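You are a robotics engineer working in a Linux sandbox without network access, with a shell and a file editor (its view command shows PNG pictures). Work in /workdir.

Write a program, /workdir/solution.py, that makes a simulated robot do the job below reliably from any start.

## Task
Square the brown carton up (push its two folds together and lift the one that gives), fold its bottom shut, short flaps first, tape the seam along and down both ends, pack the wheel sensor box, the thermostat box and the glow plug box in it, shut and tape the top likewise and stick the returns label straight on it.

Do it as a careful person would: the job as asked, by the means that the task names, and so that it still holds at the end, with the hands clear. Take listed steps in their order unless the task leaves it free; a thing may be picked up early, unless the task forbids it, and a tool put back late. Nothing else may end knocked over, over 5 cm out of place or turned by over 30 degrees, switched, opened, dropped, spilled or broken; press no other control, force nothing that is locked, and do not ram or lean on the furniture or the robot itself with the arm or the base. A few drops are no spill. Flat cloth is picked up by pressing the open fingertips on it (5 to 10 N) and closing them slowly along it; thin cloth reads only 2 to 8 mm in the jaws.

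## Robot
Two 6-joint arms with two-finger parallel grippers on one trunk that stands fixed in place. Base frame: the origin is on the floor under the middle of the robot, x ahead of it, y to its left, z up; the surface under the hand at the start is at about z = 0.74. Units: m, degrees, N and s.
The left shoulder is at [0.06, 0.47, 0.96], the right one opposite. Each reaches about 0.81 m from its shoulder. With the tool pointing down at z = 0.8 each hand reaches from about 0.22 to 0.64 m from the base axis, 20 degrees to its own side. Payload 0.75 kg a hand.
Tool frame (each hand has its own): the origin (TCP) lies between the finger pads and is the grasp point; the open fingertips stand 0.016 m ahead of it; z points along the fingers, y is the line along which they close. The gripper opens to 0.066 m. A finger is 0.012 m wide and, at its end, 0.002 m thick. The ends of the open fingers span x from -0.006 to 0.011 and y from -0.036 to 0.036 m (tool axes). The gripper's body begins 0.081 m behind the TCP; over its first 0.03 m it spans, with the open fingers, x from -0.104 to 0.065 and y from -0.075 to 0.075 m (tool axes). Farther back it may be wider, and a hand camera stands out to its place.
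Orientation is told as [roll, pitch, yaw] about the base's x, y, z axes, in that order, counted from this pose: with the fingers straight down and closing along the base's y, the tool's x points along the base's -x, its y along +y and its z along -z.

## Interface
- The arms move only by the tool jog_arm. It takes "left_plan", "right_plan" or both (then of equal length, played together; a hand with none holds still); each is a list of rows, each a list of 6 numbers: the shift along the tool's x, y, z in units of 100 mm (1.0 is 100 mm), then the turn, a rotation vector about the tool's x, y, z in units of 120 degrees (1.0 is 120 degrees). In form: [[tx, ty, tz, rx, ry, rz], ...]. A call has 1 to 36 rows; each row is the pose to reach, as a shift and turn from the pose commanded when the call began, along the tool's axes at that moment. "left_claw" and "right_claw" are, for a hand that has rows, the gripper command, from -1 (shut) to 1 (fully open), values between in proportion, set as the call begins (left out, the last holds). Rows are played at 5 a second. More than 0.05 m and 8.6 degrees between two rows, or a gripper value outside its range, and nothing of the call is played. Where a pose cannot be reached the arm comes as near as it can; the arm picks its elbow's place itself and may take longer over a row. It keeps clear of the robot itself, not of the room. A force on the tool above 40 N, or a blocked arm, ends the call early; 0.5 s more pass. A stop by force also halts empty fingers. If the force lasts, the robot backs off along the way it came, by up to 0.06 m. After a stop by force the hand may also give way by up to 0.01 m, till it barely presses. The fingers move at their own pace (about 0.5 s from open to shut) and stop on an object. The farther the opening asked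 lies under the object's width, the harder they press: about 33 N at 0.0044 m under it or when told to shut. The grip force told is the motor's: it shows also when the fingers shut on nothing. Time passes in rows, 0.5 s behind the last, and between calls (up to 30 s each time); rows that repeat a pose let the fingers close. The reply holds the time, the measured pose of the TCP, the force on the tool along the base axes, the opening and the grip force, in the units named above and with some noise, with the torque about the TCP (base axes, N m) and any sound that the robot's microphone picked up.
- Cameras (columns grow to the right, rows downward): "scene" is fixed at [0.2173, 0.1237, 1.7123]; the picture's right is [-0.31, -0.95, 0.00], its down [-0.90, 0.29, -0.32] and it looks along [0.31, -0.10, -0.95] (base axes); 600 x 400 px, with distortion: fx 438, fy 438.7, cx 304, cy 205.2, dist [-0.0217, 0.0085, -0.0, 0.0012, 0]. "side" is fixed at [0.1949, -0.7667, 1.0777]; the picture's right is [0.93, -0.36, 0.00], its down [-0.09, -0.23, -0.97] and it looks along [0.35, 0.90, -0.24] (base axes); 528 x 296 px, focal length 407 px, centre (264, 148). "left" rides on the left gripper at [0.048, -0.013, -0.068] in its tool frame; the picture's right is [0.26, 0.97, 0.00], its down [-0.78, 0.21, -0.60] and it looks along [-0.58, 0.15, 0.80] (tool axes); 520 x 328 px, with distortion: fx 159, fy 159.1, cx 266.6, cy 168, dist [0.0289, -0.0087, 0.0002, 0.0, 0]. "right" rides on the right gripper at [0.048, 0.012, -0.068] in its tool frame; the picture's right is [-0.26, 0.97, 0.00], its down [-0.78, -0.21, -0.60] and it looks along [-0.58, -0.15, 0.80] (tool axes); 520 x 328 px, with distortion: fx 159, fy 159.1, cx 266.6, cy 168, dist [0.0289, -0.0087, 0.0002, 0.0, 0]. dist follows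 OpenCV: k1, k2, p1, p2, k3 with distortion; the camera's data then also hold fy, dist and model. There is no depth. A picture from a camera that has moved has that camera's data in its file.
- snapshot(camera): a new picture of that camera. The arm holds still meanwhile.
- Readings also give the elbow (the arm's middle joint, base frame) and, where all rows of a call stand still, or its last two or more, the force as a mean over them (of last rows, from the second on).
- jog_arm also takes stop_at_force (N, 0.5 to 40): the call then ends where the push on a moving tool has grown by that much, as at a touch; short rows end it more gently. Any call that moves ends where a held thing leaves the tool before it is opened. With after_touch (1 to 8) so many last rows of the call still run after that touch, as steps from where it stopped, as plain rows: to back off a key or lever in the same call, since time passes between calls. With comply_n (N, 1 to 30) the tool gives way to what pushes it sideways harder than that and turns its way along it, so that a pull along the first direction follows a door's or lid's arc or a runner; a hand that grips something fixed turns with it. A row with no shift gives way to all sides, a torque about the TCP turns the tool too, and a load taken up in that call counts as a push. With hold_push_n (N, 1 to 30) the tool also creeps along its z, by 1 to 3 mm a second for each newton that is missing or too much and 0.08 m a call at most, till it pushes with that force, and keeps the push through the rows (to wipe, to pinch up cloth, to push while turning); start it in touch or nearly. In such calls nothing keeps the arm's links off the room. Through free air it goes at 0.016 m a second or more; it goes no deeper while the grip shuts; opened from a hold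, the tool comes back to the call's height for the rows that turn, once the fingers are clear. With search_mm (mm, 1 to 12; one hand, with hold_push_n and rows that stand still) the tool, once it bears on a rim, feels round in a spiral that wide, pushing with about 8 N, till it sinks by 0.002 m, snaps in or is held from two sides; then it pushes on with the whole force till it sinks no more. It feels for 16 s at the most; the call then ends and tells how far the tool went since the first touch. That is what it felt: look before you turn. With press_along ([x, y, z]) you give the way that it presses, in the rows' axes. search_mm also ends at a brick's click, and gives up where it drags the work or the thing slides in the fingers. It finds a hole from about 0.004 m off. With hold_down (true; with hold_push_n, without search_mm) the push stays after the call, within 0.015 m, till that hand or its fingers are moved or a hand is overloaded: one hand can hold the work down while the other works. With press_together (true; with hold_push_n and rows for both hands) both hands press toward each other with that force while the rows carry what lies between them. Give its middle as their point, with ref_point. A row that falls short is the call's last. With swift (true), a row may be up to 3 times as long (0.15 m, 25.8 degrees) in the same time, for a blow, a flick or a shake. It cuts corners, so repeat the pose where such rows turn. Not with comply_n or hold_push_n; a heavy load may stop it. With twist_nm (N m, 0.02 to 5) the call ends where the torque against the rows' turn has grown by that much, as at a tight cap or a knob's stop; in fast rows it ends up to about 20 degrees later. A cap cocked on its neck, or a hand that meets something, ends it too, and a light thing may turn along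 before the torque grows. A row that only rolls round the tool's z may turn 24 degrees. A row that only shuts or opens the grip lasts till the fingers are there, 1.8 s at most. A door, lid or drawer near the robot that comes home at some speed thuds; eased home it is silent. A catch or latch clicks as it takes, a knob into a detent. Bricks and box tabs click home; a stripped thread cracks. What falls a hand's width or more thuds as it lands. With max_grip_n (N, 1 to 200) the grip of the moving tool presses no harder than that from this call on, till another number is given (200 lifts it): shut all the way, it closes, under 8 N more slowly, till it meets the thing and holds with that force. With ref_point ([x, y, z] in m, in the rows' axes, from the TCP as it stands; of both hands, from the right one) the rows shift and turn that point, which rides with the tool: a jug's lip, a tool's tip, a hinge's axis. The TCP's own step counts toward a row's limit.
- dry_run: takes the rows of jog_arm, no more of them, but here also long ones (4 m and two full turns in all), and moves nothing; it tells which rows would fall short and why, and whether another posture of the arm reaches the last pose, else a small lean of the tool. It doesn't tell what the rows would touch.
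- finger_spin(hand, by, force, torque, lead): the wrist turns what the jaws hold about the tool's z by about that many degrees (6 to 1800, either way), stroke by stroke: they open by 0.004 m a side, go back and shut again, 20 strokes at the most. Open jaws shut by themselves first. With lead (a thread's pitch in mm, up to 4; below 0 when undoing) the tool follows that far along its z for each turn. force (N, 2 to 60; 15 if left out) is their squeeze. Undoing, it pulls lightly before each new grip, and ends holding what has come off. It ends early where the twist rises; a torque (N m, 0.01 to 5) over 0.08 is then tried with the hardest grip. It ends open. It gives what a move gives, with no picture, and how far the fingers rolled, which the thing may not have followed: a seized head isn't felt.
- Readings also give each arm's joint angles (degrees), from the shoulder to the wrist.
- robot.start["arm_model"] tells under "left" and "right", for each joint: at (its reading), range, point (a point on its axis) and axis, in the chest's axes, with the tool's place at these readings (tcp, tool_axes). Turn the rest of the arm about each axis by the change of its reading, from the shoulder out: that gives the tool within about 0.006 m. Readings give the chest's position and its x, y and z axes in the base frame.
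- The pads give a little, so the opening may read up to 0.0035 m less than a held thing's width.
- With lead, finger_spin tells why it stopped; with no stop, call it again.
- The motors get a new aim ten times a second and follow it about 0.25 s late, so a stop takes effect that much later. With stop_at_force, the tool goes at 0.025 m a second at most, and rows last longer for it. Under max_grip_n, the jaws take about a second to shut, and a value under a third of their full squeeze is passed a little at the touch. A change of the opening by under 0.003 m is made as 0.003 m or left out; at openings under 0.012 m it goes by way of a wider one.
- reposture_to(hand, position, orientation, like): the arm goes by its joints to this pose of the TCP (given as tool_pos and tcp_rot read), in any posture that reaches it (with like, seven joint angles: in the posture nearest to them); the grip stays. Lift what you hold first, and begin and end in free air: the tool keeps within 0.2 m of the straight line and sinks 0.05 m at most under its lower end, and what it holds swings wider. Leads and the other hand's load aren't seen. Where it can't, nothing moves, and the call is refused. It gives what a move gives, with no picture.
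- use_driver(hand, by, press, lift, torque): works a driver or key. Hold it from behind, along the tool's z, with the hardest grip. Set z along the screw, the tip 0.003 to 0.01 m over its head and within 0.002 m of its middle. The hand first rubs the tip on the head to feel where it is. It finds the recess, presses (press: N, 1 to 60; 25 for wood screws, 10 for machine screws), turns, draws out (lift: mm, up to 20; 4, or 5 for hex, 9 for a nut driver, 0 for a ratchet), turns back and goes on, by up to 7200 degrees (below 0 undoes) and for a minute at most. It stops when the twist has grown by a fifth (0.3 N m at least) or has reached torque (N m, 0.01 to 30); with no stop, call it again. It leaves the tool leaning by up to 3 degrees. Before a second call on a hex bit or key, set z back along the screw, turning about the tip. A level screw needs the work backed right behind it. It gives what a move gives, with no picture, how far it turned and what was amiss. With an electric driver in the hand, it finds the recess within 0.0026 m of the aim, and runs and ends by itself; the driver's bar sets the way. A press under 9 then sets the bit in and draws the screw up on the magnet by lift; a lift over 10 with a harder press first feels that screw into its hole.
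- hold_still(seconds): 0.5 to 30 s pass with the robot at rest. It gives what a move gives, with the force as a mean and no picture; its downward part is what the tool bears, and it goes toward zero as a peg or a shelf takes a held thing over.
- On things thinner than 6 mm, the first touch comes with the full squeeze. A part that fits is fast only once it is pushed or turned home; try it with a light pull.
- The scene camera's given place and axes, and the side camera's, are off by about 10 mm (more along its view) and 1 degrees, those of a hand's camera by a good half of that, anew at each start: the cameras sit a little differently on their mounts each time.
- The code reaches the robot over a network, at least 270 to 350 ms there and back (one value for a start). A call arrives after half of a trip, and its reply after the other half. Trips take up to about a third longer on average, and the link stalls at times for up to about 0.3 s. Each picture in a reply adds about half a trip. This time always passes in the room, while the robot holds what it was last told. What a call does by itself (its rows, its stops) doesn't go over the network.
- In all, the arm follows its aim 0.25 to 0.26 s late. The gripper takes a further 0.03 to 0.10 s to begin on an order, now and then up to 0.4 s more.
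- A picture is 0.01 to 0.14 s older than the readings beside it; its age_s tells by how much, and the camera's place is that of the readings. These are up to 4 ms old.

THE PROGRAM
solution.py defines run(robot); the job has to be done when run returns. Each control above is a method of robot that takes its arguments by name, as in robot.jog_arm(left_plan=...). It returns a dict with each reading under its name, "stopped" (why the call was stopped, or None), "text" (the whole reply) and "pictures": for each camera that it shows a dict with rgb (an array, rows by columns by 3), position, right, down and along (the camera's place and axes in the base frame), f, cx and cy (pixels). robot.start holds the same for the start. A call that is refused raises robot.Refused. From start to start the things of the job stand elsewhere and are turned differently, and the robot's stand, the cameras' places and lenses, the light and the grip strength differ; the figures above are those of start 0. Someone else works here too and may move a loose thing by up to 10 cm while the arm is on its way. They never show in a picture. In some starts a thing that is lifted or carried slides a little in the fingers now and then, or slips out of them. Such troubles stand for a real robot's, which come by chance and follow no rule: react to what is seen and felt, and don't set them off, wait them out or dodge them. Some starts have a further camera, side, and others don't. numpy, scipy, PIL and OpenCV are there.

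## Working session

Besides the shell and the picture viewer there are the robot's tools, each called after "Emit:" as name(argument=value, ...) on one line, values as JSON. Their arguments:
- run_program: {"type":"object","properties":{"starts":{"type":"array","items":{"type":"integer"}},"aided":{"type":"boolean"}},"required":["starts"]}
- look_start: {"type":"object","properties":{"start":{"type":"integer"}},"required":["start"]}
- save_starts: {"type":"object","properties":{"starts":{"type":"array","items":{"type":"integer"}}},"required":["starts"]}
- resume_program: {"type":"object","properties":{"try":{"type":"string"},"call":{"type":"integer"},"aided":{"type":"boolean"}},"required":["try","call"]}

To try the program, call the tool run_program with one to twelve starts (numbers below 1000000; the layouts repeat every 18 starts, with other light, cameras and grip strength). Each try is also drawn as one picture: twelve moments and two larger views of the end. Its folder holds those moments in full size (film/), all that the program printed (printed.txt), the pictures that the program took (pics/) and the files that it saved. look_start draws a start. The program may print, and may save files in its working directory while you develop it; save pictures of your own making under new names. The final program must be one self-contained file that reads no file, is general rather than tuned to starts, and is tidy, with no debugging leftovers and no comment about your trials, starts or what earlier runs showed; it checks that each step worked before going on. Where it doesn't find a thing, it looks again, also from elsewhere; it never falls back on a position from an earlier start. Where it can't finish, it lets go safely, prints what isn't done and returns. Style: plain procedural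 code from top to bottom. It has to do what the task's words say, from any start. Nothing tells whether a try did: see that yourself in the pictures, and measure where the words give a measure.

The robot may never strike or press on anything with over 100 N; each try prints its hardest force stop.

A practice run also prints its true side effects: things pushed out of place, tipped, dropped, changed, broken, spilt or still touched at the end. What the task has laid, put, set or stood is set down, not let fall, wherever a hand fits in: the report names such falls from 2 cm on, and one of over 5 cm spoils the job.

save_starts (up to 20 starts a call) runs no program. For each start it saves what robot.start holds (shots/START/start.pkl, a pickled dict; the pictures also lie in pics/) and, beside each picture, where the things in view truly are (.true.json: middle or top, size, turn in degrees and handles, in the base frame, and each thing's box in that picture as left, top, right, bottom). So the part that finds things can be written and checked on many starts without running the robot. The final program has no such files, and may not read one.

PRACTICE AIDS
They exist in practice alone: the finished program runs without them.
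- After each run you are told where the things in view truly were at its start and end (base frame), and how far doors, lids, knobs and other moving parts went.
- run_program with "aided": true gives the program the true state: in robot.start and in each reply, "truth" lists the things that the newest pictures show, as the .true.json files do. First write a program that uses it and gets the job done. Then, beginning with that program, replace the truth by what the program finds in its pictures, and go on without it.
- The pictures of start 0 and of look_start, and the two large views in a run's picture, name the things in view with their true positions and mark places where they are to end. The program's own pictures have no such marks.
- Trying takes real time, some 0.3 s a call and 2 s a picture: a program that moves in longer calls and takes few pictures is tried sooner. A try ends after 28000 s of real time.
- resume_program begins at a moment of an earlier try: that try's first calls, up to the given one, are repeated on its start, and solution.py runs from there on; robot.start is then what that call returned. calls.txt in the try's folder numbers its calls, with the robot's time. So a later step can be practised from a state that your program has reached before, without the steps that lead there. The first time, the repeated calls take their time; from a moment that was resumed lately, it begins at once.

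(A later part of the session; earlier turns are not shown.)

```bash
cd /workdir && cat src/5_carton.py src/6_seal.py
```

```text
# ---------------------------------------------------------------- squaring and turning the carton

# Where the carton stands (x, y, yaw) while it is folded, taped, packed and labelled.
WORK = (0.435, -0.05, 37)


def level_frame(state):
    """The carton's middle, and level axes with y along its seam."""
    return state[:3].copy(), spin(Z, state[YAW])


def upper_flaps():
    return FLAPS[round(cos(things["carton"].state[PITCH]))]


def sheared(state, angle):
    """The state of the lying carton once its short walls have swung to an angle."""
    other = state.copy()
    other[:3] += spin(Z, state[YAW])[:, 1] * WIDE / 2 * (cos(state[SHEAR]) - cos(angle))
    other[SHEAR] = angle
    return on_bench("carton", other)


def pin_pose(state, inward, height):
    """The left fingertips, flat, at the edge of the lying carton's lowest flap."""
    middle, axes = level_frame(sheared(state, 90))
    spot = vec(-LONG_HINGE - FLAP + inward, -0.035, BENCH + height - middle[2])
    return compose((middle, axes), tip_at(spot, pointing(-27, 43, -90), y=0.002))


def lifting_way(state, first, last, gap=0.0):
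    """The right fingers' way as they push the right fold toward the left one and lift it."""
    middle, axes = level_frame(sheared(state, 90))
    way = []
    for angle in np.linspace(first, last, 1 + int(abs(last - first) / 4)):
        lean = np.interp(angle, (0, 20, 60, 90), (3, 15, 50, 55))
        fold = spin(X, -angle) @ vec(np.interp(angle, (60, 90), (0, 0.035)), -0.167, -0.004)
        press = vec(0, np.interp(angle, (2, 15), (0.003, 0.015)), np.interp(angle, (2, 30), (0.01, 0.003)))
        spot = vec(-0.07, -0.123, -WIDE / 2) + fold + spin(X, -max(angle, 90 - lean)) @ (press - Z * gap)
        way.append(compose((middle, axes), tip_at(spot, pointing(90, 90 - lean), x=-0.006)))
    return way


def squaring_ways(state):
    beside = lifting_way(state, state[SHEAR], state[SHEAR], 0.016)
    return {"left": [pin_pose(state, -0.016, 0.04), pin_pose(state, -0.015, -0.003)],
            "right": [shifted(beside[0], Z * 0.06)] + beside + lifting_way(state, state[SHEAR], 133)[::5]}


def room_to_square(state):
    """How much room there is for the hands and for the flat carton itself."""
    middle, axes = level_frame(state)
    spots = middle + np.array(list(product(np.linspace(-0.137, 0.137, 9), np.linspace(-0.205, 0.205, 13), [0.01]))) @ axes.T
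    return min(*[room(hand, way, 0, ("carton", *BOXES)) for hand, way in squaring_ways(state).items()],
               *[distance(spots, block).min() - 0.012 for name in ("gun", "feeder", "leaflet") for block in blocks(name)])


def dragging_way(start, end, axes):
    """Fingertips press on a spot and drag it to another. They go a little beyond it, as the arm gives."""
    beyond = end + (end - start) * 0.01 / max(norm(end - start), 0.008)
    spots = [start + Z * 0.05, start - Z * 0.012, beyond - Z * 0.012, end - Z * 0.004, end + Z * 0.05]
    return [tip_at(spot, axes, x=0.006) for spot in spots]


def slide_flat():
    """Drag the flat carton to where there is room to square it."""
    state = things["carton"].state
    goals = [np.r_[x, y, state[2:YAW], yaw, state[SHEAR:]]
             for x, yaw, y in product((0.48, 0.47, 0.46), (0, -5, 3, -10, 6), np.arange(-0.03, 0.06, 0.02))]
    goal = max(goals, key=lambda goal: min(room_to_square(goal), 0.003))

    def plan():
        spots = {hand: [middle + axes @ vec(-0.02, 0.11 * SIDE[hand], 0.003) for middle, axes in map(level_frame, (state, goal))]
                 for hand in SIDE}
        return {hand: dragging_way(*spots[hand], pointing(-30 * SIDE[hand], 70)) for hand in SIDE}

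    for _ in range(4):
        near = (abs(state - goal)[[0, 1, YAW]] < (0.012, 0.025, 4)).all()
        if state[SHEAR] > 10 or near and room_to_square(state) > -0.003:
            return
        move(approach("carton", plan, 0.02, BOXES), step=0.008, free=True)
        state[:] = goal
        look("carton")
    raise Trouble("there is no room to square the carton")


def pin_lower_layer(state):
    """Feel for the bench, then set the left fingertips on the strip of the lowest flap that sticks out."""
    def height():
        position, axes = actual("left")
        return (position + axes @ vec(0, 0.002, 0.016))[2] - BENCH

    move({"left": pin_pose(state, -0.015, 0.01)}, step=0.01, free=True)
    move({"left": pin_pose(state, -0.015, -0.007)}, step=0.005)
    bench = height()
    move({"left": pin_pose(state, -0.016, bench + 0.009)}, free=True)
    move({"left": pin_pose(state, -0.01, bench + 0.0065)}, free=True)
    inward = 0.015 * (state[SHEAR] > 20)
    move({"left": [pin_pose(state, inward + x, bench + z) for x, z in ((0.004, 0.0065), (0.01, 0), (0.007, -0.012))]}, step=0.003)


def square_up():
    """Push the right fold in against the pinned lower layer, lift it, and hold it past upright till it stays square."""
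    state = things["carton"].state
    seek("carton", [sheared(state, angle) for angle in ((2,) if state[SHEAR] < 10 else (2, 45, 65, 85))])
    slide_flat()
    ways = approach("carton", lambda: squaring_ways(state), 0, BOXES)
    start, farthest = state.copy(), 134.5 if state[SHEAR] < 75 else 138
    pin_lower_layer(start)
    try:
        move({"right": ways["right"][:2]}, step=0.01, free=True)
        state[:] = sheared(start, 90)
        move({"right": lifting_way(start, start[SHEAR], farthest)}, step=0.015)
        call("hold_still", seconds=20)
        move({"right": lifting_way(start, farthest, 70)}, free=True)
    finally:
        back = -level_frame(start)[1][:, 0]
        move({"left": [meant("left", back * x + Z * z) for x, z in ((0.005, 0.014), (0.022, 0.02), (0.035, 0.07))]},
             step=0.008, free=True)
    call("hold_still", seconds=3)
    look("carton", SIDE, [sheared(start, angle) for angle in (2, 70, 90)])
    if not 86 - job.failures < state[SHEAR] < 98:
        raise Trouble("the carton did not stay square")


def carton_way(x, y, pitch, yaw):
    """Poses that lift the carton just off the bench, turn it and set it down at a place."""
    start = things["carton"].state
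    way, changing = [pose_of(start)], [0, 1, PITCH, YAW]
    for share in np.linspace(0, 1, 10):
        state = start.copy()
        state[changing] += ((x, y, pitch, yaw) - start[changing]) * np.clip(share * vec(1.2, 1.5, 1, 1.5) - [0.2, 0, 0, 0], 0, 1)
        way.append(shifted(pose_of(on_bench("carton", state)), Z * 0.014))
    return way + [shifted(way[-1], -Z * 0.015)]


def flap_hold(hand, dip, roll):
    """In the carton's axes, the pose that has the tip of an open short flap between the jaws."""
    state = things["carton"].state
    end = 1 if state[FLAPS[-1][0]] > 45 else -1
    flap = carton_blocks(state)[FLAPS[end][hand == "right"] - SHEAR - 1]
    return flap.middle + Z * end * (FLAP / 2 - 0.013), spin(Y, -state[PITCH]) @ pointing(0, dip, roll)


def carrying_ways(x, y, pitch, yaw):
    """The hands' ways to the open short flaps, with the carton to a place, and away from it."""
    def carrying_way(hand, roll, dip):
        way = [compose(pose, flap_hold(hand, dip, roll)) for pose in carton_way(x, y, pitch, yaw)]
        back = pointing(state[YAW], dip + 20)[:, 2] * -0.055
        away = shifted(way[-1], back) if pitch % 180 else (way[-1][0] + Z * 0.045, pointing(yaw, 68, roll))
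        return [shifted(way[0], back), *way, away]

    state = things["carton"].state
    dips = (22, 18, 25, 14) if pitch != state[PITCH] else (35, 45, 55) if pitch % 180 else (68, 80, 55)
    return {hand: roomiest(hand, [carrying_way(hand, *lean) for lean in product((0, 180), dips)], 0.04) for hand in SIDE}


def carry(x, y, pitch, yaw):
    """Take the carton by its open short flaps and set it down at a place."""
    state = things["carton"].state
    ways = approach("carton", partial(carrying_ways, x, y, pitch, yaw), 0.04)
    move({hand: way[:2] for hand, way in ways.items()}, step=0.01)
    try:
        grip(SIDE, 15, 0.0005, 0.008)
        move({hand: way[2:-2] for hand, way in ways.items()}, step=0.014)
        move({hand: way[-2] for hand, way in ways.items()}, step=0.005)
        state[:] = on_bench("carton", [x, y, 0, 0, pitch, yaw, *state[SHEAR:]])
    finally:
        set_jaws(SIDE, 0.03)
    move({hand: way[-1] for hand, way in ways.items()}, step=0.01, free=True)
    look("carton", SIDE)


def stand_up(pitch):
    """Bring the carton from lying, with open flaps toward the robot, to standing at the working place."""
    state = things["carton"].state
    if state[PITCH] != pitch:
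        if min(room(hand, way, 0.04) for hand, way in carrying_ways(0.41, 0, pitch, 0).items()) < 0.003:
            carry(0.49, 0.04, state[PITCH], 0)
        carry(0.41, 0, pitch, 0)
    to_work()


def shove(x, y, yaw):
    """Slide the standing carton to a place, two opposite corners of it between the open jaws."""
    state = things["carton"].state
    dips = (50, 65, 35) if state[upper_flaps()].min() > 45 else (33,)

    def shoving_way(hand, diagonal, dip):
        out = vec(diagonal, 1, 0) * SIDE[hand]
        at = tip_at(out * vec(FLANK - 0.022, END - 0.022, 0) + Z * 0.03, pointing(heading(-out), dip), -0.006)
        near = [shifted(at, out * 0.02 + Z * 0.04), shifted(at, out * 0.015)]
        start, end = level_frame(state), (vec(x, y, state[2]), spin(Z, yaw))
        return [*[compose(start, pose) for pose in near], *[compose(blend(start, end, k / 4), at) for k in range(5)],
                *[compose(end, pose) for pose in near[::-1]]]

    def plan():
        options = [{hand: roomiest(hand, [shoving_way(hand, diagonal, dip) for dip in dips], 0.066) for hand in SIDE}
                   for diagonal in (1, -1)]
        return max(options, key=lambda ways: min(0, *[room(hand, way, 0.066) for hand, way in ways.items()]))

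    move(approach("carton", plan, 0.066), step=0.008, turn=3, free=True)
    state[[0, 1, YAW]] = x, y, yaw
    look("carton", SIDE)


def to_work():
    state = things["carton"].state
    for _ in range(3):
        if norm(state[:2] - WORK[:2]) < 0.02 and abs(state[YAW] - WORK[2]) < 6:
            return
        if state[upper_flaps()].max() < 20:
            carry(*WORK[:2], state[PITCH], WORK[2])
        else:
            shove(*WORK)
    raise Trouble("the carton does not get to the working place")


def lay_down():
    """Take the carton, its bottom up, between the fingertips of both hands and lay it with its open top toward the robot."""
    state = things["carton"].state

    def squeeze(hand, depth):
        axes = pointing(-90 * SIDE[hand], 8 * (hand == "right"))
        spot = tip_at(vec(-0.042, SIDE[hand] * (WALL - depth), 0.012), axes)
        return compose((np.zeros(3), spin(Y, -180)), spot)

    def plan():
        way = carton_way(0.48, 0.03, 270, 0)
        return {hand: [compose(way[0], squeeze(hand, -0.025))] + [compose(pose, squeeze(hand, 0.0055)) for pose in way]
                + [compose(way[-1], squeeze(hand, -0.025))] for hand in SIDE}

    shove(0.43, 0, 15)
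    ways = approach("carton", plan, 0.045)
    move({hand: way[:2] for hand, way in ways.items()}, step=0.005)
    move({hand: way[2:-2] for hand, way in ways.items()}, step=0.012)
    move({hand: way[-2:] for hand, way in ways.items()}, step=0.006, free=True)
    state[:] = on_bench("carton", [0.48, 0.03, 0, 0, 270, 0, *state[SHEAR:]])
    look("carton")
# ---------------------------------------------------------------- folding and taping

GUN_GRIP = vec(0.182, 0.033, 0.007), spin(Z, 180)


def at_carton(spot, axes, x=0.0):
    """The tool pose with the fingertips at a spot, all in the carton's level axes."""
    return compose(level_frame(things["carton"].state), tip_at(spot, axes, x))


def fingertips(hand):
    """Where a hand's fingertips are, in the carton's level axes."""
    position, axes = compose(inverse(level_frame(things["carton"].state)), actual(hand))
    return position + axes @ vec(0.006, 0, 0.016)


def beside_flap(hinge, angle, radius, gap):
    """A spot outside a flap that is folded in by an angle."""
    out = unit(hinge * [1, 1, 0])
    return hinge + (Z * cos(angle) - out * sin(angle)) * radius + (out * cos(angle) + Z * sin(angle)) * gap


def fold_short_flaps():
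    """Fold both short flaps far in and hold them there, so that they spring back only to level."""
    def push(hand, angle, gap=0.002):
        spot = beside_flap(vec(0, END * SIDE[hand], SHORT_HINGE), angle, np.interp(angle, (90, 135), (0.06, 0.04)), gap)
        axes = pointing(-90 if hand == "left" else 60, np.interp(angle, (0, 90, 150), (55, 60, 75)))
        return at_carton(spot + X * 0.015 * (hand == "right"), axes, np.interp(angle, (30, 60), (-0.006, 0.006)))

    def plan():
        return {hand: [push(hand, 0, 0.03)] + [push(hand, angle) for angle in range(0, 161, 5)] for hand in SIDE}

    seek("carton")
    to_work()
    move(approach("carton", plan, 0, BOXES))
    call("hold_still", seconds=12)
    move({hand: [push(hand, angle) for angle in range(150, 49, -10)] + [push(hand, 40, 0.06)] for hand in SIDE}, free=True)
    state, flaps = things["carton"].state, upper_flaps()[:2]
    state[flaps] = 93
    scan_flaps(look("carton", SIDE), flaps)
    if state[flaps].min() < 84:
        raise Trouble("a short flap springs up again")


def fold_long_flaps():
    """Fold both long flaps shut, the nearer one ahead, so that the open left hand ends up holding down both."""
    def push(hand, angle, gap=0.0):
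        gap += np.interp(angle, (0, 90), (0.002, -0.003))
        if hand == "left":
            spot = beside_flap(vec(FLANK, 0, LONG_HINGE), angle, 0.063, gap) + vec(-0.024, 0.07, 0)
            return at_carton(spot - X * np.interp(angle, (40, 80), (0, slide)), pointing(-90, 50), 0.006)
        spot = beside_flap(vec(-FLANK, 0, LONG_HINGE), np.interp(angle, (0, 20, 55), (0, 20, 90)),
                           np.interp(angle, (30, 55), (0.063, 0.04)), gap + 0.004)
        return at_carton(spot + Y * 0.07, pointing(0, 45))

    def plan():
        return {hand: [shifted(push(hand, 0, 0.02), Z * 0.05), push(hand, 0, 0.02)]
                + [push(hand, angle) for angle in range(0, 91, 5)] for hand in SIDE}

    state = things["carton"].state
    # An empty carton slides a little before its unbroken creases give.
    slide = 0.012 if state[PITCH] == 180 and state[upper_flaps()[2:]].max() < 20 else 0
    set_jaws(["left"], 0.048)
    set_jaws(["right"], 0)
    move(approach("carton", plan, None))
    state[upper_flaps()] = 90
    move({"left": push("left", 90, -0.007)}, step=0.004)
    move({"right": [push("right", 90, 0.02), push("right", 20, 0.05)]}, step=0.01, free=True)
    look("carton", SIDE)
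    across, _, height = fingertips("left")
    if abs(across) > 0.02 or height > LID + 0.009:
        raise Trouble("the long flaps do not lie shut under the left hand")


def raising_path(gun, lean=0):
    """Postures that grip the lying gun and tip it up on its roller, the wrist bending in the arm's own plane."""
    start, axes = compose(gun, GUN_GRIP)
    across = unit(np.cross(Z, start - shoulder("right")))
    foot = (vec(0, 0, 0.029) - GUN_GRIP[0]) @ GUN_GRIP[1]
    way = []
    for angle in np.linspace(lean, 74, 13):
        turned = spin(across, -angle) @ axes @ spin(Z, min(35, 0.65 * angle))
        position = gun[0] + Z * (0.011 * sin(angle) - 0.029) - turned @ foot
        way.append((position - across * (across @ (position - start)), turned))
    way += [shifted(way[-1], Z * height) for height in (0.01, 0.02, 0.04, 0.06, 0.08, 0.1)]
    return postures_along("right", way, posture_near("right", way[0], vec(0, 30, 70, 0, 80, 0)))


def gun_way(gun, lean=0):
    """The way down to the lying gun's handle, with the hand leaning toward the robot."""
    position, axes = compose(gun, GUN_GRIP)
    axes = spin(gun[1][:, 0], -lean) @ axes
    return [(position - axes[:, 2] * 0.05, axes), (position, axes)]


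def take_gun():
    def plan():
        return {"right": roomiest("right", [gun_way(place("gun"), lean) for lean in range(0, 41, 8)], 0.05, ["gun"])}

    way = approach("gun", plan, 0.05)["right"]
    move({"right": way}, step=0.008)
    grip(["right"], 200, 0.017, 0.034)
    hold("right", "gun", 3)
    set_pose(things["gun"].state, inverse(GUN_GRIP))
    path = raising_path(things["gun"].home, norm(turn_between(way[1][1], gun_way(things["gun"].home)[1][1])))
    swing("right", path[:13])
    arm["right"].weight = 5
    swing("right", path[13:])
    settle("right")


def put_gun_back():
    """Lay the gun where it lay, or as near to there as the upright hand reaches."""
    homes = [shifted(things["gun"].home, -X * nearer) for nearer in np.arange(0, 0.15, 0.005)]
    home = max(homes, key=lambda home: room("right", gun_way(home), 0.05) > 0)
    path = raising_path(home)
    travel("right", path[-1])
    swing("right", path[:11:-1])
    arm["right"].weight = 3
    swing("right", path[11::-1])
    unhold("gun")
    set_pose(things["gun"].state, home)
    set_jaws(["right"], 0.045)
    move({"right": meant("right", Z * 0.06)}, free=True)
    look("gun", ["right"])


def roller_pose(y, z, facing, pitch, gap=0.0, force=0.0, pry=0.0):
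    """The tool pose that has the gun's roller at a gap from, or pressing on, a spot along the seam or under it.

    facing is the way that the carton faces there, pitch that of the handle, both about the axis across the seam.
    To press on an end wall, the hand twists further by pry, as the handle first levers the jaws apart.
    """
    normal, handle = vec(0, sin(facing), cos(facing)), vec(0, cos(pitch), sin(pitch))
    roller = vec(0, y, LID + z) + normal * (ROLLER + gap)
    position, axes = compose((roller, np.c_[handle, np.cross(X, handle), X]), inverse(pose_of(things["gun"].state)))
    give = normal * force * vec(0, 0.0014, 0.001)
    twist = np.cross(roller - position, normal * force) * 5 + X * pry * normal[1]
    return compose(level_frame(things["carton"].state), (position - give, spin(-twist) @ axes))


def guide_roller(*stops, free=False):
    move({"right": [roller_pose(*stop) for stop in stops]}, step=0.006, turn=2.5, free=free)


def start_tape(tail):
    """Press the tape's end on the right wall, harder if need be, till it unwinds. Give the twist that this took."""
    first = np.interp(link.now["right_finger_force"], (22, 33, 43), (17, 8, 4))
    for pry in first + vec(0, 4, 8):
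        look_in_hand("gun", ("scene", "left"))
        guide_roller((-WALL, -0.02, -90, 95, 0.02), (-WALL, -tail - 0.004, -90, 95, 0.015), (-WALL, -tail, -90, 95, 0.009), free=True)
        link.heard = ""
        guide_roller(*[(-WALL, z, -90, 95, 0, 5, pry) for z in (-tail, 0.03 - tail)])
        if "rip" in link.heard:
            return pry
        guide_roller((-WALL, 0.03 - tail, -90, 95, 0.02), free=True)
    raise Trouble("the tape does not take hold")


def draw_tape(tail):
    """Roll tape up the right end, along the seam and down the left end, and cut it there."""
    def steadying_pose(height):
        return at_carton(vec(0.07, 0.06, LID + height), pointing(-152, 48), 0.006)

    begin_way("right", [roller_pose(-WALL, 0.03, -90, 95, 0.03), roller_pose(-WALL, -tail, -90, 95, 0.015)])
    look("carton", ["left"])
    pry = start_tape(tail)
    guide_roller((-WALL, 0, -90, 95, 0, 5, pry), (-WALL, 0.004, -80, 92, 0.003), free=True)
    look_in_hand("gun", ("scene", "left"))
    guide_roller((-WALL, 0.003, -75, 92, 0.003), (-WALL, 0, -40, 88, 0.005), (0.012 - WALL, 0, 0, 85, 0.004),
         (0.014 - WALL, 0, 0, 85, 0, 15), (-0.03, 0, 0, 80, 0, 15))
    move({"left": meant("left", Z * 0.03)}, free=True)
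    move({"left": steadying_pose(0.02)}, jaws=0)
    move({"left": steadying_pose(-0.012)}, step=0.005)
    guide_roller((WALL, 0, 0, 78, 0, 15))
    guide_roller((WALL, 0, 45, 75), (WALL, 0, 60, 70, 0.004), free=True)
    look_in_hand("gun", ["scene"])
    guide_roller((WALL, 0, 80, 60, 0.004), (WALL, -0.012, 90, 30, 0.004))
    guide_roller(*[(WALL, z, 90, 30, 0, 6, 0.8 * pry) for z in (-0.012, -tail)])
    guide_roller(*[(WALL, -tail, 90, pitch, 0, 4) for pitch in (40, 50, 65)], (WALL, -tail, 90, 55, 0.04))
    guide_roller((WALL, 0.05, 90, 50, 0.04), (-0.02, 0.05, 90, 75), free=True)
    move({"left": meant("left", Z * 0.04)}, free=True)


def tape_share(views, start, end, facing):
    """The share of a line on the carton, given in its level axes, that is redder than the card to its sides."""
    middle, axes = level_frame(things["carton"].state)
    spots = np.linspace(start, end, 20)[:, None] + np.outer([-0.014, -0.01, 0.01, 0.014, -0.039, -0.035, 0.035, 0.039], X)
    points, taped = middle + spots @ axes.T, np.zeros(len(spots), bool)
    for view in views:
        if (eye(view)[0] - points[0, 0]) @ axes @ facing > 0.02:
            lab = sample(view.lab, project(view, points))
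            redness = lab[..., 1] / (lab[..., 0] + 16)
            taped |= (redness[:, :4].mean(axis=1) > redness[:, 4:].max(axis=1) + 0.1) & (lab[..., 2] > 6).all(axis=1)
    return taped.mean()


def seam_share(views):
    return tape_share(views, (0, 0.01 - WALL, LID), (0, WALL - 0.01, LID), Z)


def check_tape():
    """Look at the seam and at both ends."""
    for hand, side in SIDE.items():
        ways = [[at_carton(vec(0, 0.155 * side, 0.05), pointing(-90 * side - turn, dip))]
                for turn, dip in product((0, 15, -15), (80, 65, 95))]
        begin_way(hand, roomiest(hand, ways, 0.066, ()), 0.066, ())
    views = look("carton", SIDE)
    ends = [tape_share(views, (0, s * WALL, LID - 0.008), (0, s * WALL, LID - 0.035), s * Y) for s in (1, -1)]
    if min(seam_share(views), *ends) < 0.9:
        raise Trouble("the tape does not lie all along the seam and down both ends")


def seal():
    """Shut the long flaps of the carton's upper end and tape them."""
    state, flaps = things["carton"].state, upper_flaps()[2:]
    if job.failures:
        clear_away()
        seek("gun")
        guesses = np.tile(state, (3, 1))
        guesses[:, flaps] = [0], [52], [90]
        seek("carton", list(guesses))
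        views = [snapshot("scene")]
        if seam_share(views) > 0.3:
            state[flaps] = 90
        else:
            state[flaps] = 40
            scan_flaps(views, flaps)
        to_work()
    fold_long_flaps()
    take_gun()
    draw_tape(0.058 if state[PITCH] == 180 else 0.047)
    put_gun_back()
    check_tape()
```

```bash
cd /workdir && cat src/7_pack.py src/8_job.py
```

```text
# ---------------------------------------------------------------- packing

FLOOR = BENCH + 2 * BOARD
# The boxes lie side by side along the seam: at the near wall, at the far wall, and the last between them.
SLOTS = dict(zip(BOXES, (-1, 1, 0)))


def box_opening(name):
    return min(BOXES[name][1][1] + 0.016, 0.066)


def picking_way(name):
    """The best way to come down on a box, and the room that it has."""
    state, height = things[name].state, BOXES[name][1][2] / 2 + (-0.004 if SLOTS[name] else 0.003)
    poses = [(state[:3] + Z * height, pointing(state[YAW] + turn, 70)) for turn in (0, 180)]
    ways = [[shifted(pose, Z * 0.055), pose] for pose in poses]
    return max([(way, room("left", way, box_opening(name), [name])) for way in ways], key=lambda pair: pair[1])


def freeing_shift(name):
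    """The shortest shift that brings a box to where the hand has reach and room to take it."""
    state, own = things[name].state, blocks(name)[0]
    rim = own.middle + (np.array(list(product(np.linspace(-1, 1, 7), (-1, 0, 1), [0]))) * own.half) @ own.axes.T
    others = [block for other in things if other != name for block in blocks(other)]
    for far, turn in product((0.03, 0.06, 0.09, 0.13, 0.18), range(0, 360, 30)):
        shift = spin(Z, state[YAW] + turn) @ X * far
        clear = np.min([distance(rim + np.linspace(0 * X, shift, 9)[:, None], block).min(axis=1) for block in others], axis=0)
        state[:3] = own.middle + shift
        good = clear.min() > min(clear[0] - 0.001, 0.005) and state[0] > min(own.middle[0], 0.37) and picking_way(name)[1] > 0.008
        state[:3] = own.middle
        if good:
            return shift
    raise Trouble(f"there is no way to get at the {name}")


def drag_box(name):
    state = things[name].state

    def plan():
        shift = freeing_shift(name)
        spot = state[:3] + Z * BOXES[name][1][2] / 2 - unit(shift) * 0.006
        ways = [dragging_way(spot, spot + shift, pointing(heading(spot - shoulder("left")) + turn, dip))
                for turn, dip in product((0, 30, -30), (60, 80, 50, 40))]
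        return {"left": roomiest("left", ways, 0.015, [name])}

    move(approach(name, plan, 0.015), step=0.008, free=True)
    state[:3] += freeing_shift(name)


def take_box(name):
    for _ in range(5):
        way, space = picking_way(name)
        if space < 0.001:
            drag_box(name)
        else:
            begin_way("left", way, box_opening(name), [name])
        look(name, ["left"])
        way, space = picking_way(name)
        if space > -0.001 and alike(way[0], meant("left")):
            move({"left": way}, step=0.008, jaws=box_opening(name))
            grip(["left"], 14, BOXES[name][1][1] - 0.006, BOXES[name][1][1] + 0.004)
            hold("left", name, 1)
            move({"left": shifted(way[0], Z * 0.02)}, free=True)
            return
    raise Trouble(f"the {name} cannot be taken")


def entering_way(pose):
    """The way into the open carton, down to a pose."""
    seam = level_frame(things["carton"].state)[1][:, 1]
    return [shifted(pose, Z * (BENCH + height - pose[0][2]) + seam * back) for height, back in ((0.25, 0.05), (0.16, 0))] + [pose]


def in_carton(name):
    """The corners of a box, in the carton's level axes."""
    position, axes = compose(inverse(level_frame(things["carton"].state)), place(name))
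    return position + (list(product((-0.5, 0.5), repeat=3)) * BOXES[name][1]) @ axes.T


def middle_gap():
    """From where to where, across the carton, the first two boxes leave room for the third."""
    near, far, _ = BOXES
    return vec(in_carton(near)[:, 0].max(), in_carton(far)[:, 0].min())


def look_inside(names):
    """Look straight down into the carton and find some boxes on its floor."""
    ways = [[at_carton(vec(0, 0.05, 0.17), pointing(-90, 70, roll))] for roll in (160, -160, 145, -145)]
    begin_way("left", roomiest("left", ways, 0.066, ()), 0.066, ())
    views = look("carton", ["left"])[1:]
    middle, axes = level_frame(things["carton"].state)
    for name in names:
        x, y, _ = middle + axes[:, 0] * SLOTS[name] * 0.05
        guess = vec(x, y, FLOOR + BOXES[name][1][2] / 2, 0, 0, heading(axes[:, 1]))
        if not locate(views, name, [guess], (0.05, 0.05, 30), 0.33):
            raise Trouble(f"the {name} is not seen in the carton")


def work_inside(spots):
    """Take the shut left fingertips through some spots in the carton, leaning so that the hand stays in its middle."""
    def way_at(dip):
        poses = [at_carton(spot, spin(Y, np.clip(-550 * spot[0], -20, 20)) @ pointing(-90, dip + 200 * spot[1]), 0.006)
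                 for spot in spots]
        return entering_way(poses[0]) + poses[1:-1] + entering_way(poses[-1])[::-1]

    way = roomiest("left", map(way_at, (68, 64, 60)), 0, ("carton", *BOXES))
    begin_way("left", way, 0, ("carton", *BOXES))
    move({"left": way[:3]}, step=0.015, free=True)
    move({"left": way[2:-2]}, step=0.006, turn=4)
    move({"left": way[-2:]}, free=True)
    look_inside(job.placed)


def spread_boxes(width):
    """Push the two packed boxes to the long walls, each near both its ends."""
    look_inside(job.placed)
    for beyond in (0.001, 0.004, 0.008):
        if np.diff(middle_gap()) > width + 0.009:
            return
        spots = [(middle_gap().mean(), 0)]
        for name, along in zip(np.repeat(job.placed, 2), (-0.024, 0.016, 0.012, -0.02)):
            x, y = SLOTS[name] * (WIDE / 2 - BOXES[name][1][1] + beyond), in_carton(name)[:, 1].mean() + along
            spots += [(x / 3, y), (x, y), (x / 3, y)]
        work_inside([vec(x, y, -0.028) for x, y in spots + [(0, 0)]])
    if np.diff(middle_gap()) < width + 0.004:
        raise Trouble("there is no room for the last box")


def centre_boxes():
    """Draw the boxes to the middle of the seam, clear of where the short flaps swing."""
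    def excess(name):
        corners = in_carton(name)
        swept = np.sqrt(FLAP**2 - (SHORT_HINGE - corners[:, 2].max())**2)
        return abs(corners[:, 1]).max() + 0.003 + swept - END

    if job.failures:
        look_inside(BOXES)
    for _ in range(5):
        name = max(BOXES, key=excess)
        if excess(name) < 0:
            return
        top = in_carton(name).mean(axis=0) + vec(-0.008 * SLOTS[name], 0, BOXES[name][1][2] / 2)
        work_inside([top + Z * 0.015, top - Z * 0.008, top - vec(0, top[1] + 0.003 * np.sign(top[1]), 0.008),
                     top + vec(0, -top[1], 0.015)])
    raise Trouble("a box lies in the way of the short flaps")


def put_in(name):
    """Set the held box down in its slot. Near a wall it is tilted, so that the hand clears the flap."""
    state, size, side = things[name].state, BOXES[name][1], SLOTS[name]

    def plan():
        middle, axes = level_frame(things["carton"].state)
        spot = middle * [1, 1, 0] + axes @ vec(across + sin(17 * side) * (size[2] / 2 - 0.004), 0.001, 0)
        spot[2] = FLOOR + lift + (size[2] * cos(17 * side) + size[1] * abs(sin(17 * side))) / 2
        poses = [compose((spot, axes @ spin(Y, -17 * side) @ spin(Z, turn)), inverse(pose_of(state))) for turn in (90, -90)]
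        return {"left": entering_way(min(poses, key=lambda pose: pose[1][:, 2] @ axes[:, 1]))}

    across, lift, play = (0.028 * side, 0.002, 0.01) if side else (middle_gap().mean(), 0.01, 0.006)
    approach("carton", plan, None, BOXES)
    look_in_hand(name)
    way = plan()["left"]
    move({"left": way}, step=0.012)
    if actual("left")[0][2] > way[-1][0][2] + 0.009:
        move({"left": way[1::-1]}, step=0.012, free=True)
        raise Trouble(f"the {name} does not get down to the carton's floor")
    unhold(name)
    set_jaws(["left"], size[1] + play)
    move({"left": way[1::-1]}, step=0.012, free=True)


def pack(name):
    state = things[name].state
    if not things[name].holder:
        seek("carton")
        to_work()
        rest("right")
        seek(name, [on_bench(name, [*state[:2], 0, 0, 0, state[YAW]])])
        if (abs(in_carton(name).mean(axis=0)[:2]) > (FLANK, END)).any():
            if not SLOTS[name]:
                spread_boxes(BOXES[name][1][1])
            take_box(name)
    if things[name].holder:
        put_in(name)
    look_inside([*job.placed, name])
    job.placed.append(name)


# ---------------------------------------------------------------- the label

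def take_label():
    """Pinch the label where it sticks out of the feeder, and draw it off."""
    def plan():
        ways = []
        for azimuth in (90, 100, 70, 50):
            out = max(-0.03 * cos(azimuth), 0.016 * cos(azimuth)) + 0.002 * job.failures
            pose = vec(-0.047 - out, -0.032, 0), pointing(azimuth, 12, 90)
            shifts = [vec(-0.004, -0.04, 0.004), vec(0, -0.012, 0), 0 * X, vec(-0.004, 0, 0.004), vec(0, 0, 0.04), vec(0.04, 0, 0.11)]
            ways.append([compose(place("label"), shifted(pose, shift)) for shift in shifts])
        return {"right": roomiest("right", ways, 0.03, ("label", "feeder"))}

    way = approach("label", plan, 0.03, ["feeder"])["right"]
    move({"right": way[:2]}, step=0.008, free=True)
    move({"right": way[2]}, step=0.005)
    grip(["right"], 200, -1, 0.004)
    hold("right", "label", 0)
    move({"right": way[3:]}, step=0.008, free=True)


def lay_label():
    """Lay the label on the nearer top flap, along the seam, and pin it there while the right fingers slide off it."""
    def lay(height, aside=0.0):
        pose = vec(-0.042 - aside, -min(height, 0.04)**2 / 0.22, LID + height), spin(Z, -90)
        return compose(compose(level_frame(things["carton"].state), pose), pinch)

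    def plan():
        spots = [(0.07, 0.03, 0.06), (-0.04, -0.035, 0.03), (-0.04, -0.035, -0.012), (-0.04, -0.035, 0.012),
                 (-0.04, 0, 0.015), (-0.04, 0, -0.012), (-0.04, 0, 0.03)]
        ways = [[at_carton(Z * LID + spot, pointing(azimuth, 52), 0.006) for spot in spots] for azimuth in range(-135, -100, 10)]
        return {"right": [lay(0.1), lay(0.011)], "left": roomiest("left", ways, 0)}

    pinch = inverse(pose_of(things["label"].state))
    set_jaws(["left"], 0)
    pinning = approach("carton", plan, None)["left"]
    move({"right": lay(0.06)}, free=True)
    move({"right": [lay(height) for height in (0.04, 0.03, 0.02, 0.011)]}, step=0.004)
    unhold("label")
    job.placed.append("label")
    move({"left": pinning[:-1]}, step=0.008)
    move({"right": lay(0.015)}, jaws=0.013, pause=3)
    move({"right": [lay(0.015, 0.04), lay(0.05, 0.08)]}, step=0.004, free=True)
    move({"left": pinning[-1]}, step=0.008, free=True)
    rest("right")


def label_on_lid():
    middle, axes = level_frame(things["carton"].state)
    return vec(*middle + axes @ vec(-0.042, 0, LID), 0, 0, heading(-axes[:, 1]))


def stick_label():
    """Bring the label to the carton and press it on all over."""
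    def plan():
        spots = [(-0.05, 0.05), *product(np.linspace(-0.05, 0.05, 7), (0.012, -0.01, 0.012)), (0.05, 0.07)]
        return {"left": [at_carton(vec(-0.042, y, LID + height), pointing(-90, 55), 0.006) for y, height in spots]}

    label = things["label"]
    if not label.holder:
        clear_away()
        seek("carton")
        seek("label", label.home and [vec(*label.home[0], 0, 0, heading(label.home[1][:, 0])), label_on_lid()])
        if label.state[2] < label_on_lid()[2] - 0.01:
            take_label()
    if label.holder:
        lay_label()
    label.state[:] = label_on_lid()
    move(approach("carton", plan, 0.03, ["label"]), step=0.008, free=True)
    set_jaws(["left"], 0.066)
    look("carton", ["left"])
    look("label", ["left"], [label_on_lid()])
    if abs(wrap(label.state[YAW] - label_on_lid()[YAW], 180)) > 5:
        print("The label is stuck on, but askew.")
# ---------------------------------------------------------------- the job

def turned_states(*pitches):
    state = things["carton"].state
    return [on_bench("carton", [*state[:PITCH], pitch, *state[YAW:]]) for pitch in pitches]


def stand_bottom_up():
    seek("carton", turned_states(90, 180))
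    stand_up(180)


def turn_over():
    seek("carton", turned_states(180, 270, 360))
    if things["carton"].state[PITCH] == 180:
        lay_down()
    stand_up(360)


def clear_away():
    for hand in SIDE:
        rest(hand)


TRIES = 4
STEPS = [("finding the things", survey),
         ("squaring the carton", square_up),
         ("standing it bottom up", stand_bottom_up),
         ("folding the bottom's short flaps", fold_short_flaps),
         ("shutting and taping the bottom", seal),
         ("turning the carton over", turn_over),
         *[(f"packing the {name}", partial(pack, name)) for name in BOXES],
         ("centring the boxes", centre_boxes),
         ("folding the top's short flaps", fold_short_flaps),
         ("shutting and taping the top", seal),
         ("sticking the label on", stick_label),
         ("taking the hands clear", clear_away)]


def back_off():
    """After trouble, note what the hands have lost, take the empty ones away and put the gun back."""
    for name, held in things.items():
        if held.holder and name != "label" and opening(held.holder) < 0.01:
            unhold(name)
            held.state[2:YAW] = AREAS[name][0][2:YAW]
    for hand in SIDE:
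        if not len(arm[hand].held):
            withdraw(hand)
    if "gun" in things and things["gun"].holder:
        put_gun_back()


def put_back(name):
    """Set a held box or the label down where it was taken."""
    hand = things[name].holder
    pose = compose(things[name].home, inverse(pose_of(things[name].state)))
    way = [shifted(pose, Z * 0.06), pose]
    begin_way(hand, way, None, ["feeder"])
    move({hand: way}, step=0.008)
    unhold(name)
    set_jaws([hand], opening(hand) + 0.016)
    move({hand: way[0]}, free=True)


def attempt(title, action):
    """Do something, and tell whether it worked."""
    try:
        action()
    except (Trouble, link.robot.Refused) as trouble:
        print(f"Trouble while {title}: {trouble}.")
        return False
    return True


def work_through(steps):
    for index, (title, step) in enumerate(steps):
        for job.failures in range(TRIES):
            if attempt(title, step):
                break
            if not attempt("backing off", back_off):
                attempt("backing off", back_off)
        else:
            for name in [name for name in things if things[name].holder]:
                attempt(f"putting the {name} back", put_gun_back if name == "gun" else partial(put_back, name))
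            attempt("taking the hands clear", clear_away)
            print("Not done:", ", ".join(title for title, _ in steps[index:]))
            return
    print("The carton is packed, taped and labelled.")


def run(robot):
    link.robot = robot
    link.now.update(robot.start)
    for hand in SIDE:
        settle(hand)
    work_through(STEPS)
```

```bash
cd /workdir && ls runs | tail -8 && cat dev/lg.sh && sh dev/lg.sh 088 365 392 . | grep -v "carton s" | cut -c1-170; grep -n "snap" runs/07[5-8]*/log.txt | grep -v snapshot | cut -c1-170 | head -40
```

```text
081_start29
082_start43
083_start44
084_start39
085_start27
086_start27
087_start27
088_start27
#!/bin/bash
# lg.sh RUN_startN FROM TO [all]: compact log between two calls
for f in /workdir/runs/$1*/log.txt; do echo "# $f" | sed 's/.workdir.runs.//'; awk -v a=${2:-0} -v b=${3:-9999} '{n=substr($1,2)+0; if(n>=a&&n<=b)print}' $f | grep -E "${4:-^\[[0-9]+\] [a-zA-Z=]|^\[[0-9]+\]    [0-9 ]|heard|stopped}" | grep -v "Not done\|rip$" | sed 's/ 0\/0\/0\/0//g; s/ [?0]\/[?0]\/[?0]\/[?0]//g; s/ [?90]*\/[?90]*\/[?90]*\/[?90]*\( \|$\)/\1/g; s/  */ /g; s/ | true (?,?,?) ? ? ? ?/ |/; s/ [0-9]s$//; s/look //; s/ box//' | cut -c1-190; done
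# 088_start27/log.txt
[369] in hand gun (-2,0,2) (-0,1,-0) true-est (-3,1,1) yaw -6 tilt 91
[370] . seal:232>draw_tape:167>start_tape:151>guide_roller:143 rF=(8,3,-10) o=21.8
[372] . seal:232>draw_tape:168>guide_roller:143 rF=(0,0,-10) o=21.8
[375] in hand gun (2,-0,2) (-0,1,360) true-est (-1,0,1) yaw -18 tilt 92
[377] . seal:232>draw_tape:172 lF=(-0,0,-5) o=47.7
[378] . seal:232>draw_tape:173 lF=(-11,6,1) o=0.0
[379] . seal:232>draw_tape:174 lF=(1,2,12) o=0.0
[381] . seal:232>draw_tape:176>guide_roller:143 rF=(-1,-9,-2) o=21.7
[383] in hand gun (7,0,-12) (0,-4,-0) true-est (-3,1,-0) yaw 0 tilt 86
[384] . seal:232>draw_tape:178>guide_roller:143 rF=(-1,-12,-1) o=21.7
[387] . seal:232>draw_tape:181>guide_roller:143 rF=(2,11,-6) o=22.7 heard: snap
[388] . seal:232>draw_tape:181>guide_roller:143 rF=(4,7,-7) o=22.2
[389] . seal:232>draw_tape:182 lF=(-1,0,-4) o=0.0
[390] . seal:233>put_gun_back:117>travel:341>swing:168 rF=(8,2,-8) o=21.8
[391] . seal:233>put_gun_back:118>swing:168 rF=(-1,0,1) o=21.8
[392] . seal:233>put_gun_back:120>swing:168 rF=(-6,-2,2) o=21.7
runs/076_start0/log.txt:46:[350]   . seal:184>draw_tape:151>roll:132 rF=(-0,-10,-2) o=21.7 heard: snap, rip, snap
runs/077_start21/log.txt:160:[187]   . seal:188>draw_tape:151>roll:132 rF=(-0,-11,-3) o=22.2 heard: snap
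runs/077_start21/log.txt:328:[378]   . seal:188>draw_tape:151>roll:132 rF=(-0,-12,-1) o=22.2 heard: snap
runs/077_start32/log.txt:141:[169]   . seal:188>draw_tape:152 rF=(-7,-3,-5) o=21.8 heard: snap
runs/077_start32/log.txt:326:[376]   . seal:188>draw_tape:151>roll:132 rF=(-1,-10,-1) o=22.1 heard: snap, rip, snap
runs/078_start24/log.txt:141:[168]   . seal:188>draw_tape:151>roll:132 rF=(0,-11,-3) o=22.1 heard: snap
runs/078_start24/log.txt:313:[366]   . seal:188>draw_tape:151>roll:132 rF=(-1,-11,-1) o=22.1 heard: snap
runs/078_start27/log.txt:142:[165]   . seal:188>draw_tape:151>roll:132 rF=(0,-11,-4) o=22.2 heard: snap
runs/078_start39/log.txt:143:[171]   . seal:188>draw_tape:152 rF=(-2,2,-5) o=22.1 right hand out of reach, approached as far as the arm can: row 28 (row 28: the arm can't
runs/078_start39/log.txt:189:[219]   . seal:188>draw_tape:151>roll:132 rF=(-2,-14,-5) o=23.0 heard: snap
runs/078_start43/log.txt:141:[168]   . seal:188>draw_tape:151>roll:132 rF=(-0,-10,-3) o=22.0 heard: snap
runs/078_start43/log.txt:316:[364]   . seal:188>draw_tape:151>roll:132 rF=(-1,-12,-1) o=22.0 heard: snap
runs/078_start44/log.txt:139:[169]   . seal:188>draw_tape:151>roll:132 rF=(-2,-10,-3) o=22.2 heard: snap
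runs/078_start44/log.txt:303:[356]   . seal:188>draw_tape:151>roll:132 rF=(-0,-11,-1) o=22.2 heard: snap
```

```bash
cd /workdir && cat dev/h.py | head -60; cat dev/mk.sh; cat dev/ed.py; cat dev/cl.py; nproc; free -g
```

```text
"""dev harness: executes src/*.py in this namespace, adds truth helpers"""
import glob,pickle,os,sys,copy,traceback,time
for _f in sorted(glob.glob('/workdir/src/*.py')): exec(compile(open(_f).read(),_f,'exec'))
np.set_printoptions(precision=4,suppress=True,linewidth=200)
V=vec
D=SimpleNamespace(n=0,truth={},seen=[],mock=False,robot=None)
def fmt(v,k=1000): return '('+','.join(f'{x*k:.0f}' for x in v)+')'
def dump():
    return dict(n=D.n,truth=D.truth,seen=D.seen,now={k:v for k,v in link.now.items() if k not in('pictures','truth')},arm=arm,scene_fix=scene_fix,
        things={k:{**vars(t),'shape':None} for k,t in things.items()},job=globals().get('job'))
def restore(st):
    D.n=st['n'];link.now.update(st['now']);D.truth=st['truth'];D.seen=st['seen'];arm.update(st['arm']);scene_fix[:]=st['scene_fix'];things.clear()
    for k,t in st['things'].items(): things[k]=SimpleNamespace(**{'home':getattr(st.get('job'),'gun_home',None) if k=='gun' else None,**t,'shape':SHAPES[k]})
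    if st.get('job'): vars(job).update(vars(st['job']))
class Still:
    def __init__(s,pic): s.pic=pic
    def snapshot(s,camera): return dict(pictures={camera:s.pic},text='')
def load(f,state=False,shrink=1):
    """a saved snapshot as a view"""
    d=pickle.load(open(f[:-4]+'.pkl','rb'));keep=link.robot
    if state: restore(d)
    link.now.update(d.get('now') or d['r']);pic={**d['pic'],'rgb':cv2.imread(f[:-4]+'.png')[:,:,::-1]}
    link.robot=Still(pic);v=snapshot(f[:-4].split('_')[-1],shrink);link.robot=keep;v.rgb=cv2.resize(pic['rgb'],v.lab.shape[1::-1],interpolation=cv2.INTER_AREA);v.name=f[-14:-4];v.truth=d['truth'];return v
def draw(v,names=None,sc=1,crop=None):
    im=cv2.resize((v.rgb[:,:,::-1]+(1-v.free[...,None])*V(40,0,0)).clip(0,255).astype(np.uint8),None,fx=sc,fy=sc,interpolation=cv2.INTER_CUBIC);P=[]
    for n in names or things:
        m=match(v,n,2)
        for p,b in zip((m.pixels+.5)*sc-.5,m.belief): P.append(p);cv2.circle(im,(int(p[0]*8),int(p[1]*8)),6,(0,255,0) if b>.5 else (255,0,255),-1,cv2.LINE_AA,3)
    if crop:
        c=(np.min(P,0)+np.max(P,0))/2 if P else V(*im.shape[1::-1])/2;im=cv2.getRectSubPix(im,crop,tuple(c.round()+.5))
    cv2.putText(im,v.name,(3,12),0,.4,(0,255,255),1);return im
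def sheet(ims,cols=3,out='/workdir/v/a.png'):
    h=max(i.shape[0] for i in ims);w=max(i.shape[1] for i in ims);M=np.zeros((-(-len(ims)//cols)*h,cols*w,3),np.uint8)
    for k,i in enumerate(ims): M[k//cols*h:k//cols*h+i.shape[0],k%cols*w:k%cols*w+i.shape[1]]=i
    cv2.imwrite(out,M)
def why(hand,poses,all=False):
    q=None;L=[]
    for i,p in enumerate(poses):
        ps=postures(hand,p)
        if not ps: L.append((-1,i,'out of reach',fmt(p[0]),round(norm(p[0]-p[1]@LINKS[5]-shoulder(hand)),3)));continue
        q=ps[0] if q is None else posture_near(hand,p,q)
        N=gapnames();g=gaps(hand,q[None])[0]+[n.startswith(('carton','bench','other')) for n in N]
        L.append((min(g.min(),min((q-LOW).min()-4,(HIGH-q).min()-4,q[2]-22,abs(q[4])-5)/100),i,fmt(p[0]),fmt(q,1),N[g.argmin()],round(g.min(),3)))
    for l in L if all else [min(L)]: print('  ',*l[1:])
def gapnames(): return [n+str(i) for n in [*FIXTURES,*[n for n in things if not things[n].holder]] for i,b in enumerate(blocks(n))]+['base','other']
def true_state(truth,like):
    """carton state from a truth list (nan where unseen)"""
    T={t['name']:t for t in truth};s=np.full(15,np.nan)
    W=[n for n in T if n.endswith(' wall')];F=[n for n in T if 'flap' in n and('front' in n or 'back' in n)]
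    for i,(e,f) in enumerate(product(('bottom','top'),('left','right','back','front'))): s[7+i]=T.get(f'brown carton {f} {e} flap',{}).get('now',np.nan)
    if W: s[6]=a=T[W[0]]['now'] if 'back' not in W[0] else 180-T[W[0]]['now']
    if W and F:
        u=-unit(V(*T[W[0]]['axis']));n=F[0];d=unit(V(*T[n]['axis']))*(1 if ('front' in n)==('bottom' in n) else -1)
        e=unit(np.cross(u,d));d=np.cross(e,u);C=[V(*T[n]['centre'])+k*(e*(.0018+.085*sin(a))-d*.085*cos(a)) for n,k in(('brown carton',1),('brown carton back wall',-1)) if n in T]
        C+=[V(*T[n]['centre'])-k*(d*(.12+.0018*sin(a))+e*.0018*cos(a)) for n,k in(('brown carton left wall',1),('brown carton right wall',-1)) if n in T]
        s[:3]=np.mean(C,0);s[5]=heading(d)-90;s[3]=np.degrees(np.arcsin(d[2]));l=u@spin(Z,s[5]);s[4]=np.degrees(np.arctan2(l[0],l[2]))
        s[4:6]=like[4:6]+wrap(s[4:6]-like[4:6])
    return s
def fs(s): return (fmt(s[:3])+' '+' '.join(f'{x+.01:.0f}' for x in s[3:7])+' '+' '.join('/'.join(f'{x+.01:.0f}' for x in s[k]) for k in FLAPS.values())).replace('nan','?').replace('-0','0')
#!/bin/bash
export OMP_NUM_THREADS=1; cd /workdir/dev
printf '%s\n' "$@" | xargs -P2 -I{} sh -c 'python3 mock.py {} > /tmp/mk_{} 2>&1'
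python3 - "$@" <<'PY'
import sys
G={}
for i in sys.argv[1:]:
    G.setdefault('\n'.join(l[:150] for l in open('/tmp/mk_'+i).read().splitlines()[1:] if not l.startswith(('pin','tape','Not done','calls')))[-1500:].replace('The carton is packed, taped and labelled.','OK'),[]).append(i)
for k,v in G.items(): print('--',*v,k)
PY
import glob
def rep(old,new,count=1):
    hits=[(f,open(f).read()) for f in sorted(glob.glob('/workdir/src/*.py'))]
    hits=[(f,s) for f,s in hits if old in s]
    n=sum(s.count(old) for f,s in hits)
    assert n==count or (count is None and n),(n,old)
    for f,s in hits: open(f,'w').write(s.replace(old,new))
def func(name,new):
    """replace a top-level function"""
    import re
    for f in sorted(glob.glob('/workdir/src/*.py')):
        s=open(f).read();m=re.search(rf'^def {name}\(.*?(?=^\n\n\S|\Z)',s,re.S|re.M)
        if m:
            open(f,'w').write(s[:m.start()]+(new.strip('\n')+'\n'+s[m.end():] if new else s[m.end()+2:]));return
    raise KeyError(name)
"""cl.py RUN from to: joint readings and tool positions per call"""
import sys,pickle,glob,numpy as np
f=open(glob.glob(f'/workdir/runs/{sys.argv[1]}*/calls.pkl')[0],'rb')
g=lambda v,k=1:'('+','.join(f'{x*k:.0f}' for x in v)+')'
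while f.peek(1):
    n,name,st,k,r=pickle.load(f)
    if int(sys.argv[2])<=n<=int(sys.argv[3]):
        print(n,st[-25:],*[f"{h[0]} q={g(np.delete(r[h+'_joint angles'],2))} p={g(r[h+'_tool_pos'],1000)} F={g(r[h+'_contact_force'])} M={g(r[h+'_moment'],10)} o={r[h+'_opening']*1000:.0f}" for h in('left','right') if len(sys.argv)>4 or h+'_plan' in k or k.get('hand')==h])
2
               total        used        free      shared  buff/cache   available
Mem:               3           0           3           0           0           3
Swap:              0           0           0
```

```bash
cd /workdir && grep -n "def draw_tape" -A36 old/src_ctx8/6_seal.py | cut -c1-190; grep -E "^\[(38[3-8])\]" runs/088_start27/log.txt | cut -c1-200; python3 dev/cl.py 088 383 388; grep -n "snap" runs/08[3-7]*/log.txt | grep -v snapshot | cut -c1-170
```

```text
129:def draw_tape(tail):
130-    """Roll tape up one end, along the seam and down the other end, and cut it there."""
131-    def roll(*stops, **options):
132-        move({"right": [roller_pose(*stop) for stop in stops]}, step=0.006, turn=3, **options)
133-
134-    def steadying_pose(height):
135-        return at_carton(vec(0.07, 0.06, LID + height), pointing(-152, 48), 0.006)
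136-
137-    end = END + BOARD / 2
138-    begin_way("right", [roller_pose(-end, 0.03, -90, 95, 0, 0.03), roller_pose(-end, -tail, -90, 95, 0, 0.015)])
139-    look_in_hand("gun", look("carton", ["left"]))
140-    roll((-end, 0, -90, 95, 0, 0.025), (-end, -tail - 0.004, -90, 95, 0, 0.015), (-end, -tail, -90, 95, 0, 0.009), free=True)
141-    link.heard = ""
142-    roll((-end, -tail, -90, 95, 5), (-end, 0, -90, 95, 5), (-end, 0, -80, 92, 0, 0.003), (-end, 0, -40, 88, 0, 0.005),
143-         (-end + 0.012, 0, 0, 85, 0, 0.004), (-end + 0.014, 0, 0, 85, 15), (-0.03, 0, 0, 80, 15))
144-    if "rip" not in link.heard:
145-        raise Trouble("the tape does not take hold")
146-    move({"left": meant("left", Z * 0.03)}, free=True)
147-    move({"left": steadying_pose(0.02)}, jaws=0)
148-    move({"left": steadying_pose(-0.012)}, step=0.005)
149-    roll((end, 0, 0, 78, 15), (end, 0, 45, 75, 0), (end, 0, 80, 60, 0, 0.004), (end, -0.015, 90, 30, 0, 0.004))
150-    roll((end, -0.015, 90, 30, 6), (end, -tail, 90, 30, 6))
151-    roll(*[(end, -tail, 90, pitch, 4) for pitch in (40, 50, 65)], (end, -tail, 90, 55, 0, 0.04))
152-    move({"right": [roller_pose(end, 0.05, 90, 50, 0, 0.04), roller_pose(-end - 0.08, 0.05, 90, 80, 0)]}, free=True)
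153-    move({"left": meant("left", Z * 0.04)}, free=True)
154-
155-
156-def tape_share(views, spots, facing):
157-    """The share of some spots, given in the carton's level axes, at which a view shows tape."""
158-    middle, axes = level_frame(things["carton"].state)
159-    points = middle + spots @ axes.T
160-    seen = [sample(view.shows["orange"], project(view, points)) for view in views
161-            if (eye(view)[0] - points[0]) @ axes @ facing > 0.02]
162-    return np.max(seen, axis=0).mean()
163-
164-
165-def check_tape():
[383] in hand gun (7,0,-12) (0,-4,-0)  true-est (-3,1,-0) yaw 0 tilt 86
[384]   . seal:232>draw_tape:178>guide_roller:143 rF=(-1,-12,-1) o=21.7
[385]   . seal:232>draw_tape:179>guide_roller:143 rF=(-4,-5,-0) o=22.7 heard: rip
[386]   . seal:232>draw_tape:180>guide_roller:143 rF=(-2,-11,-1) o=22.7 heard: rip
[387]   . seal:232>draw_tape:181>guide_roller:143 rF=(2,11,-6) o=22.7 heard: snap
[388]   . seal:232>draw_tape:181>guide_roller:143 rF=(4,7,-7) o=22.2
384 tape:178>guide_roller:143 r q=(84,52,67,63,-52,-110) p=(263,193,956) F=(-1,-12,-1) M=(2,2,2) o=22
385 tape:179>guide_roller:143 r q=(84,54,70,58,-52,-112) p=(258,189,926) F=(-4,-5,-0) M=(6,7,2) o=23
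386 tape:180>guide_roller:143 r q=(82,47,74,59,-52,-81) p=(282,169,972) F=(-2,-11,-1) M=(2,1,1) o=23
387 tape:181>guide_roller:143 r q=(73,26,91,54,-43,-74) p=(342,91,1071) F=(2,11,-6) M=(3,1,-2) o=23
388 tape:181>guide_roller:143 r q=(56,13,108,28,-36,-39) p=(431,-26,1084) F=(4,7,-7) M=(3,0,-1) o=22
```

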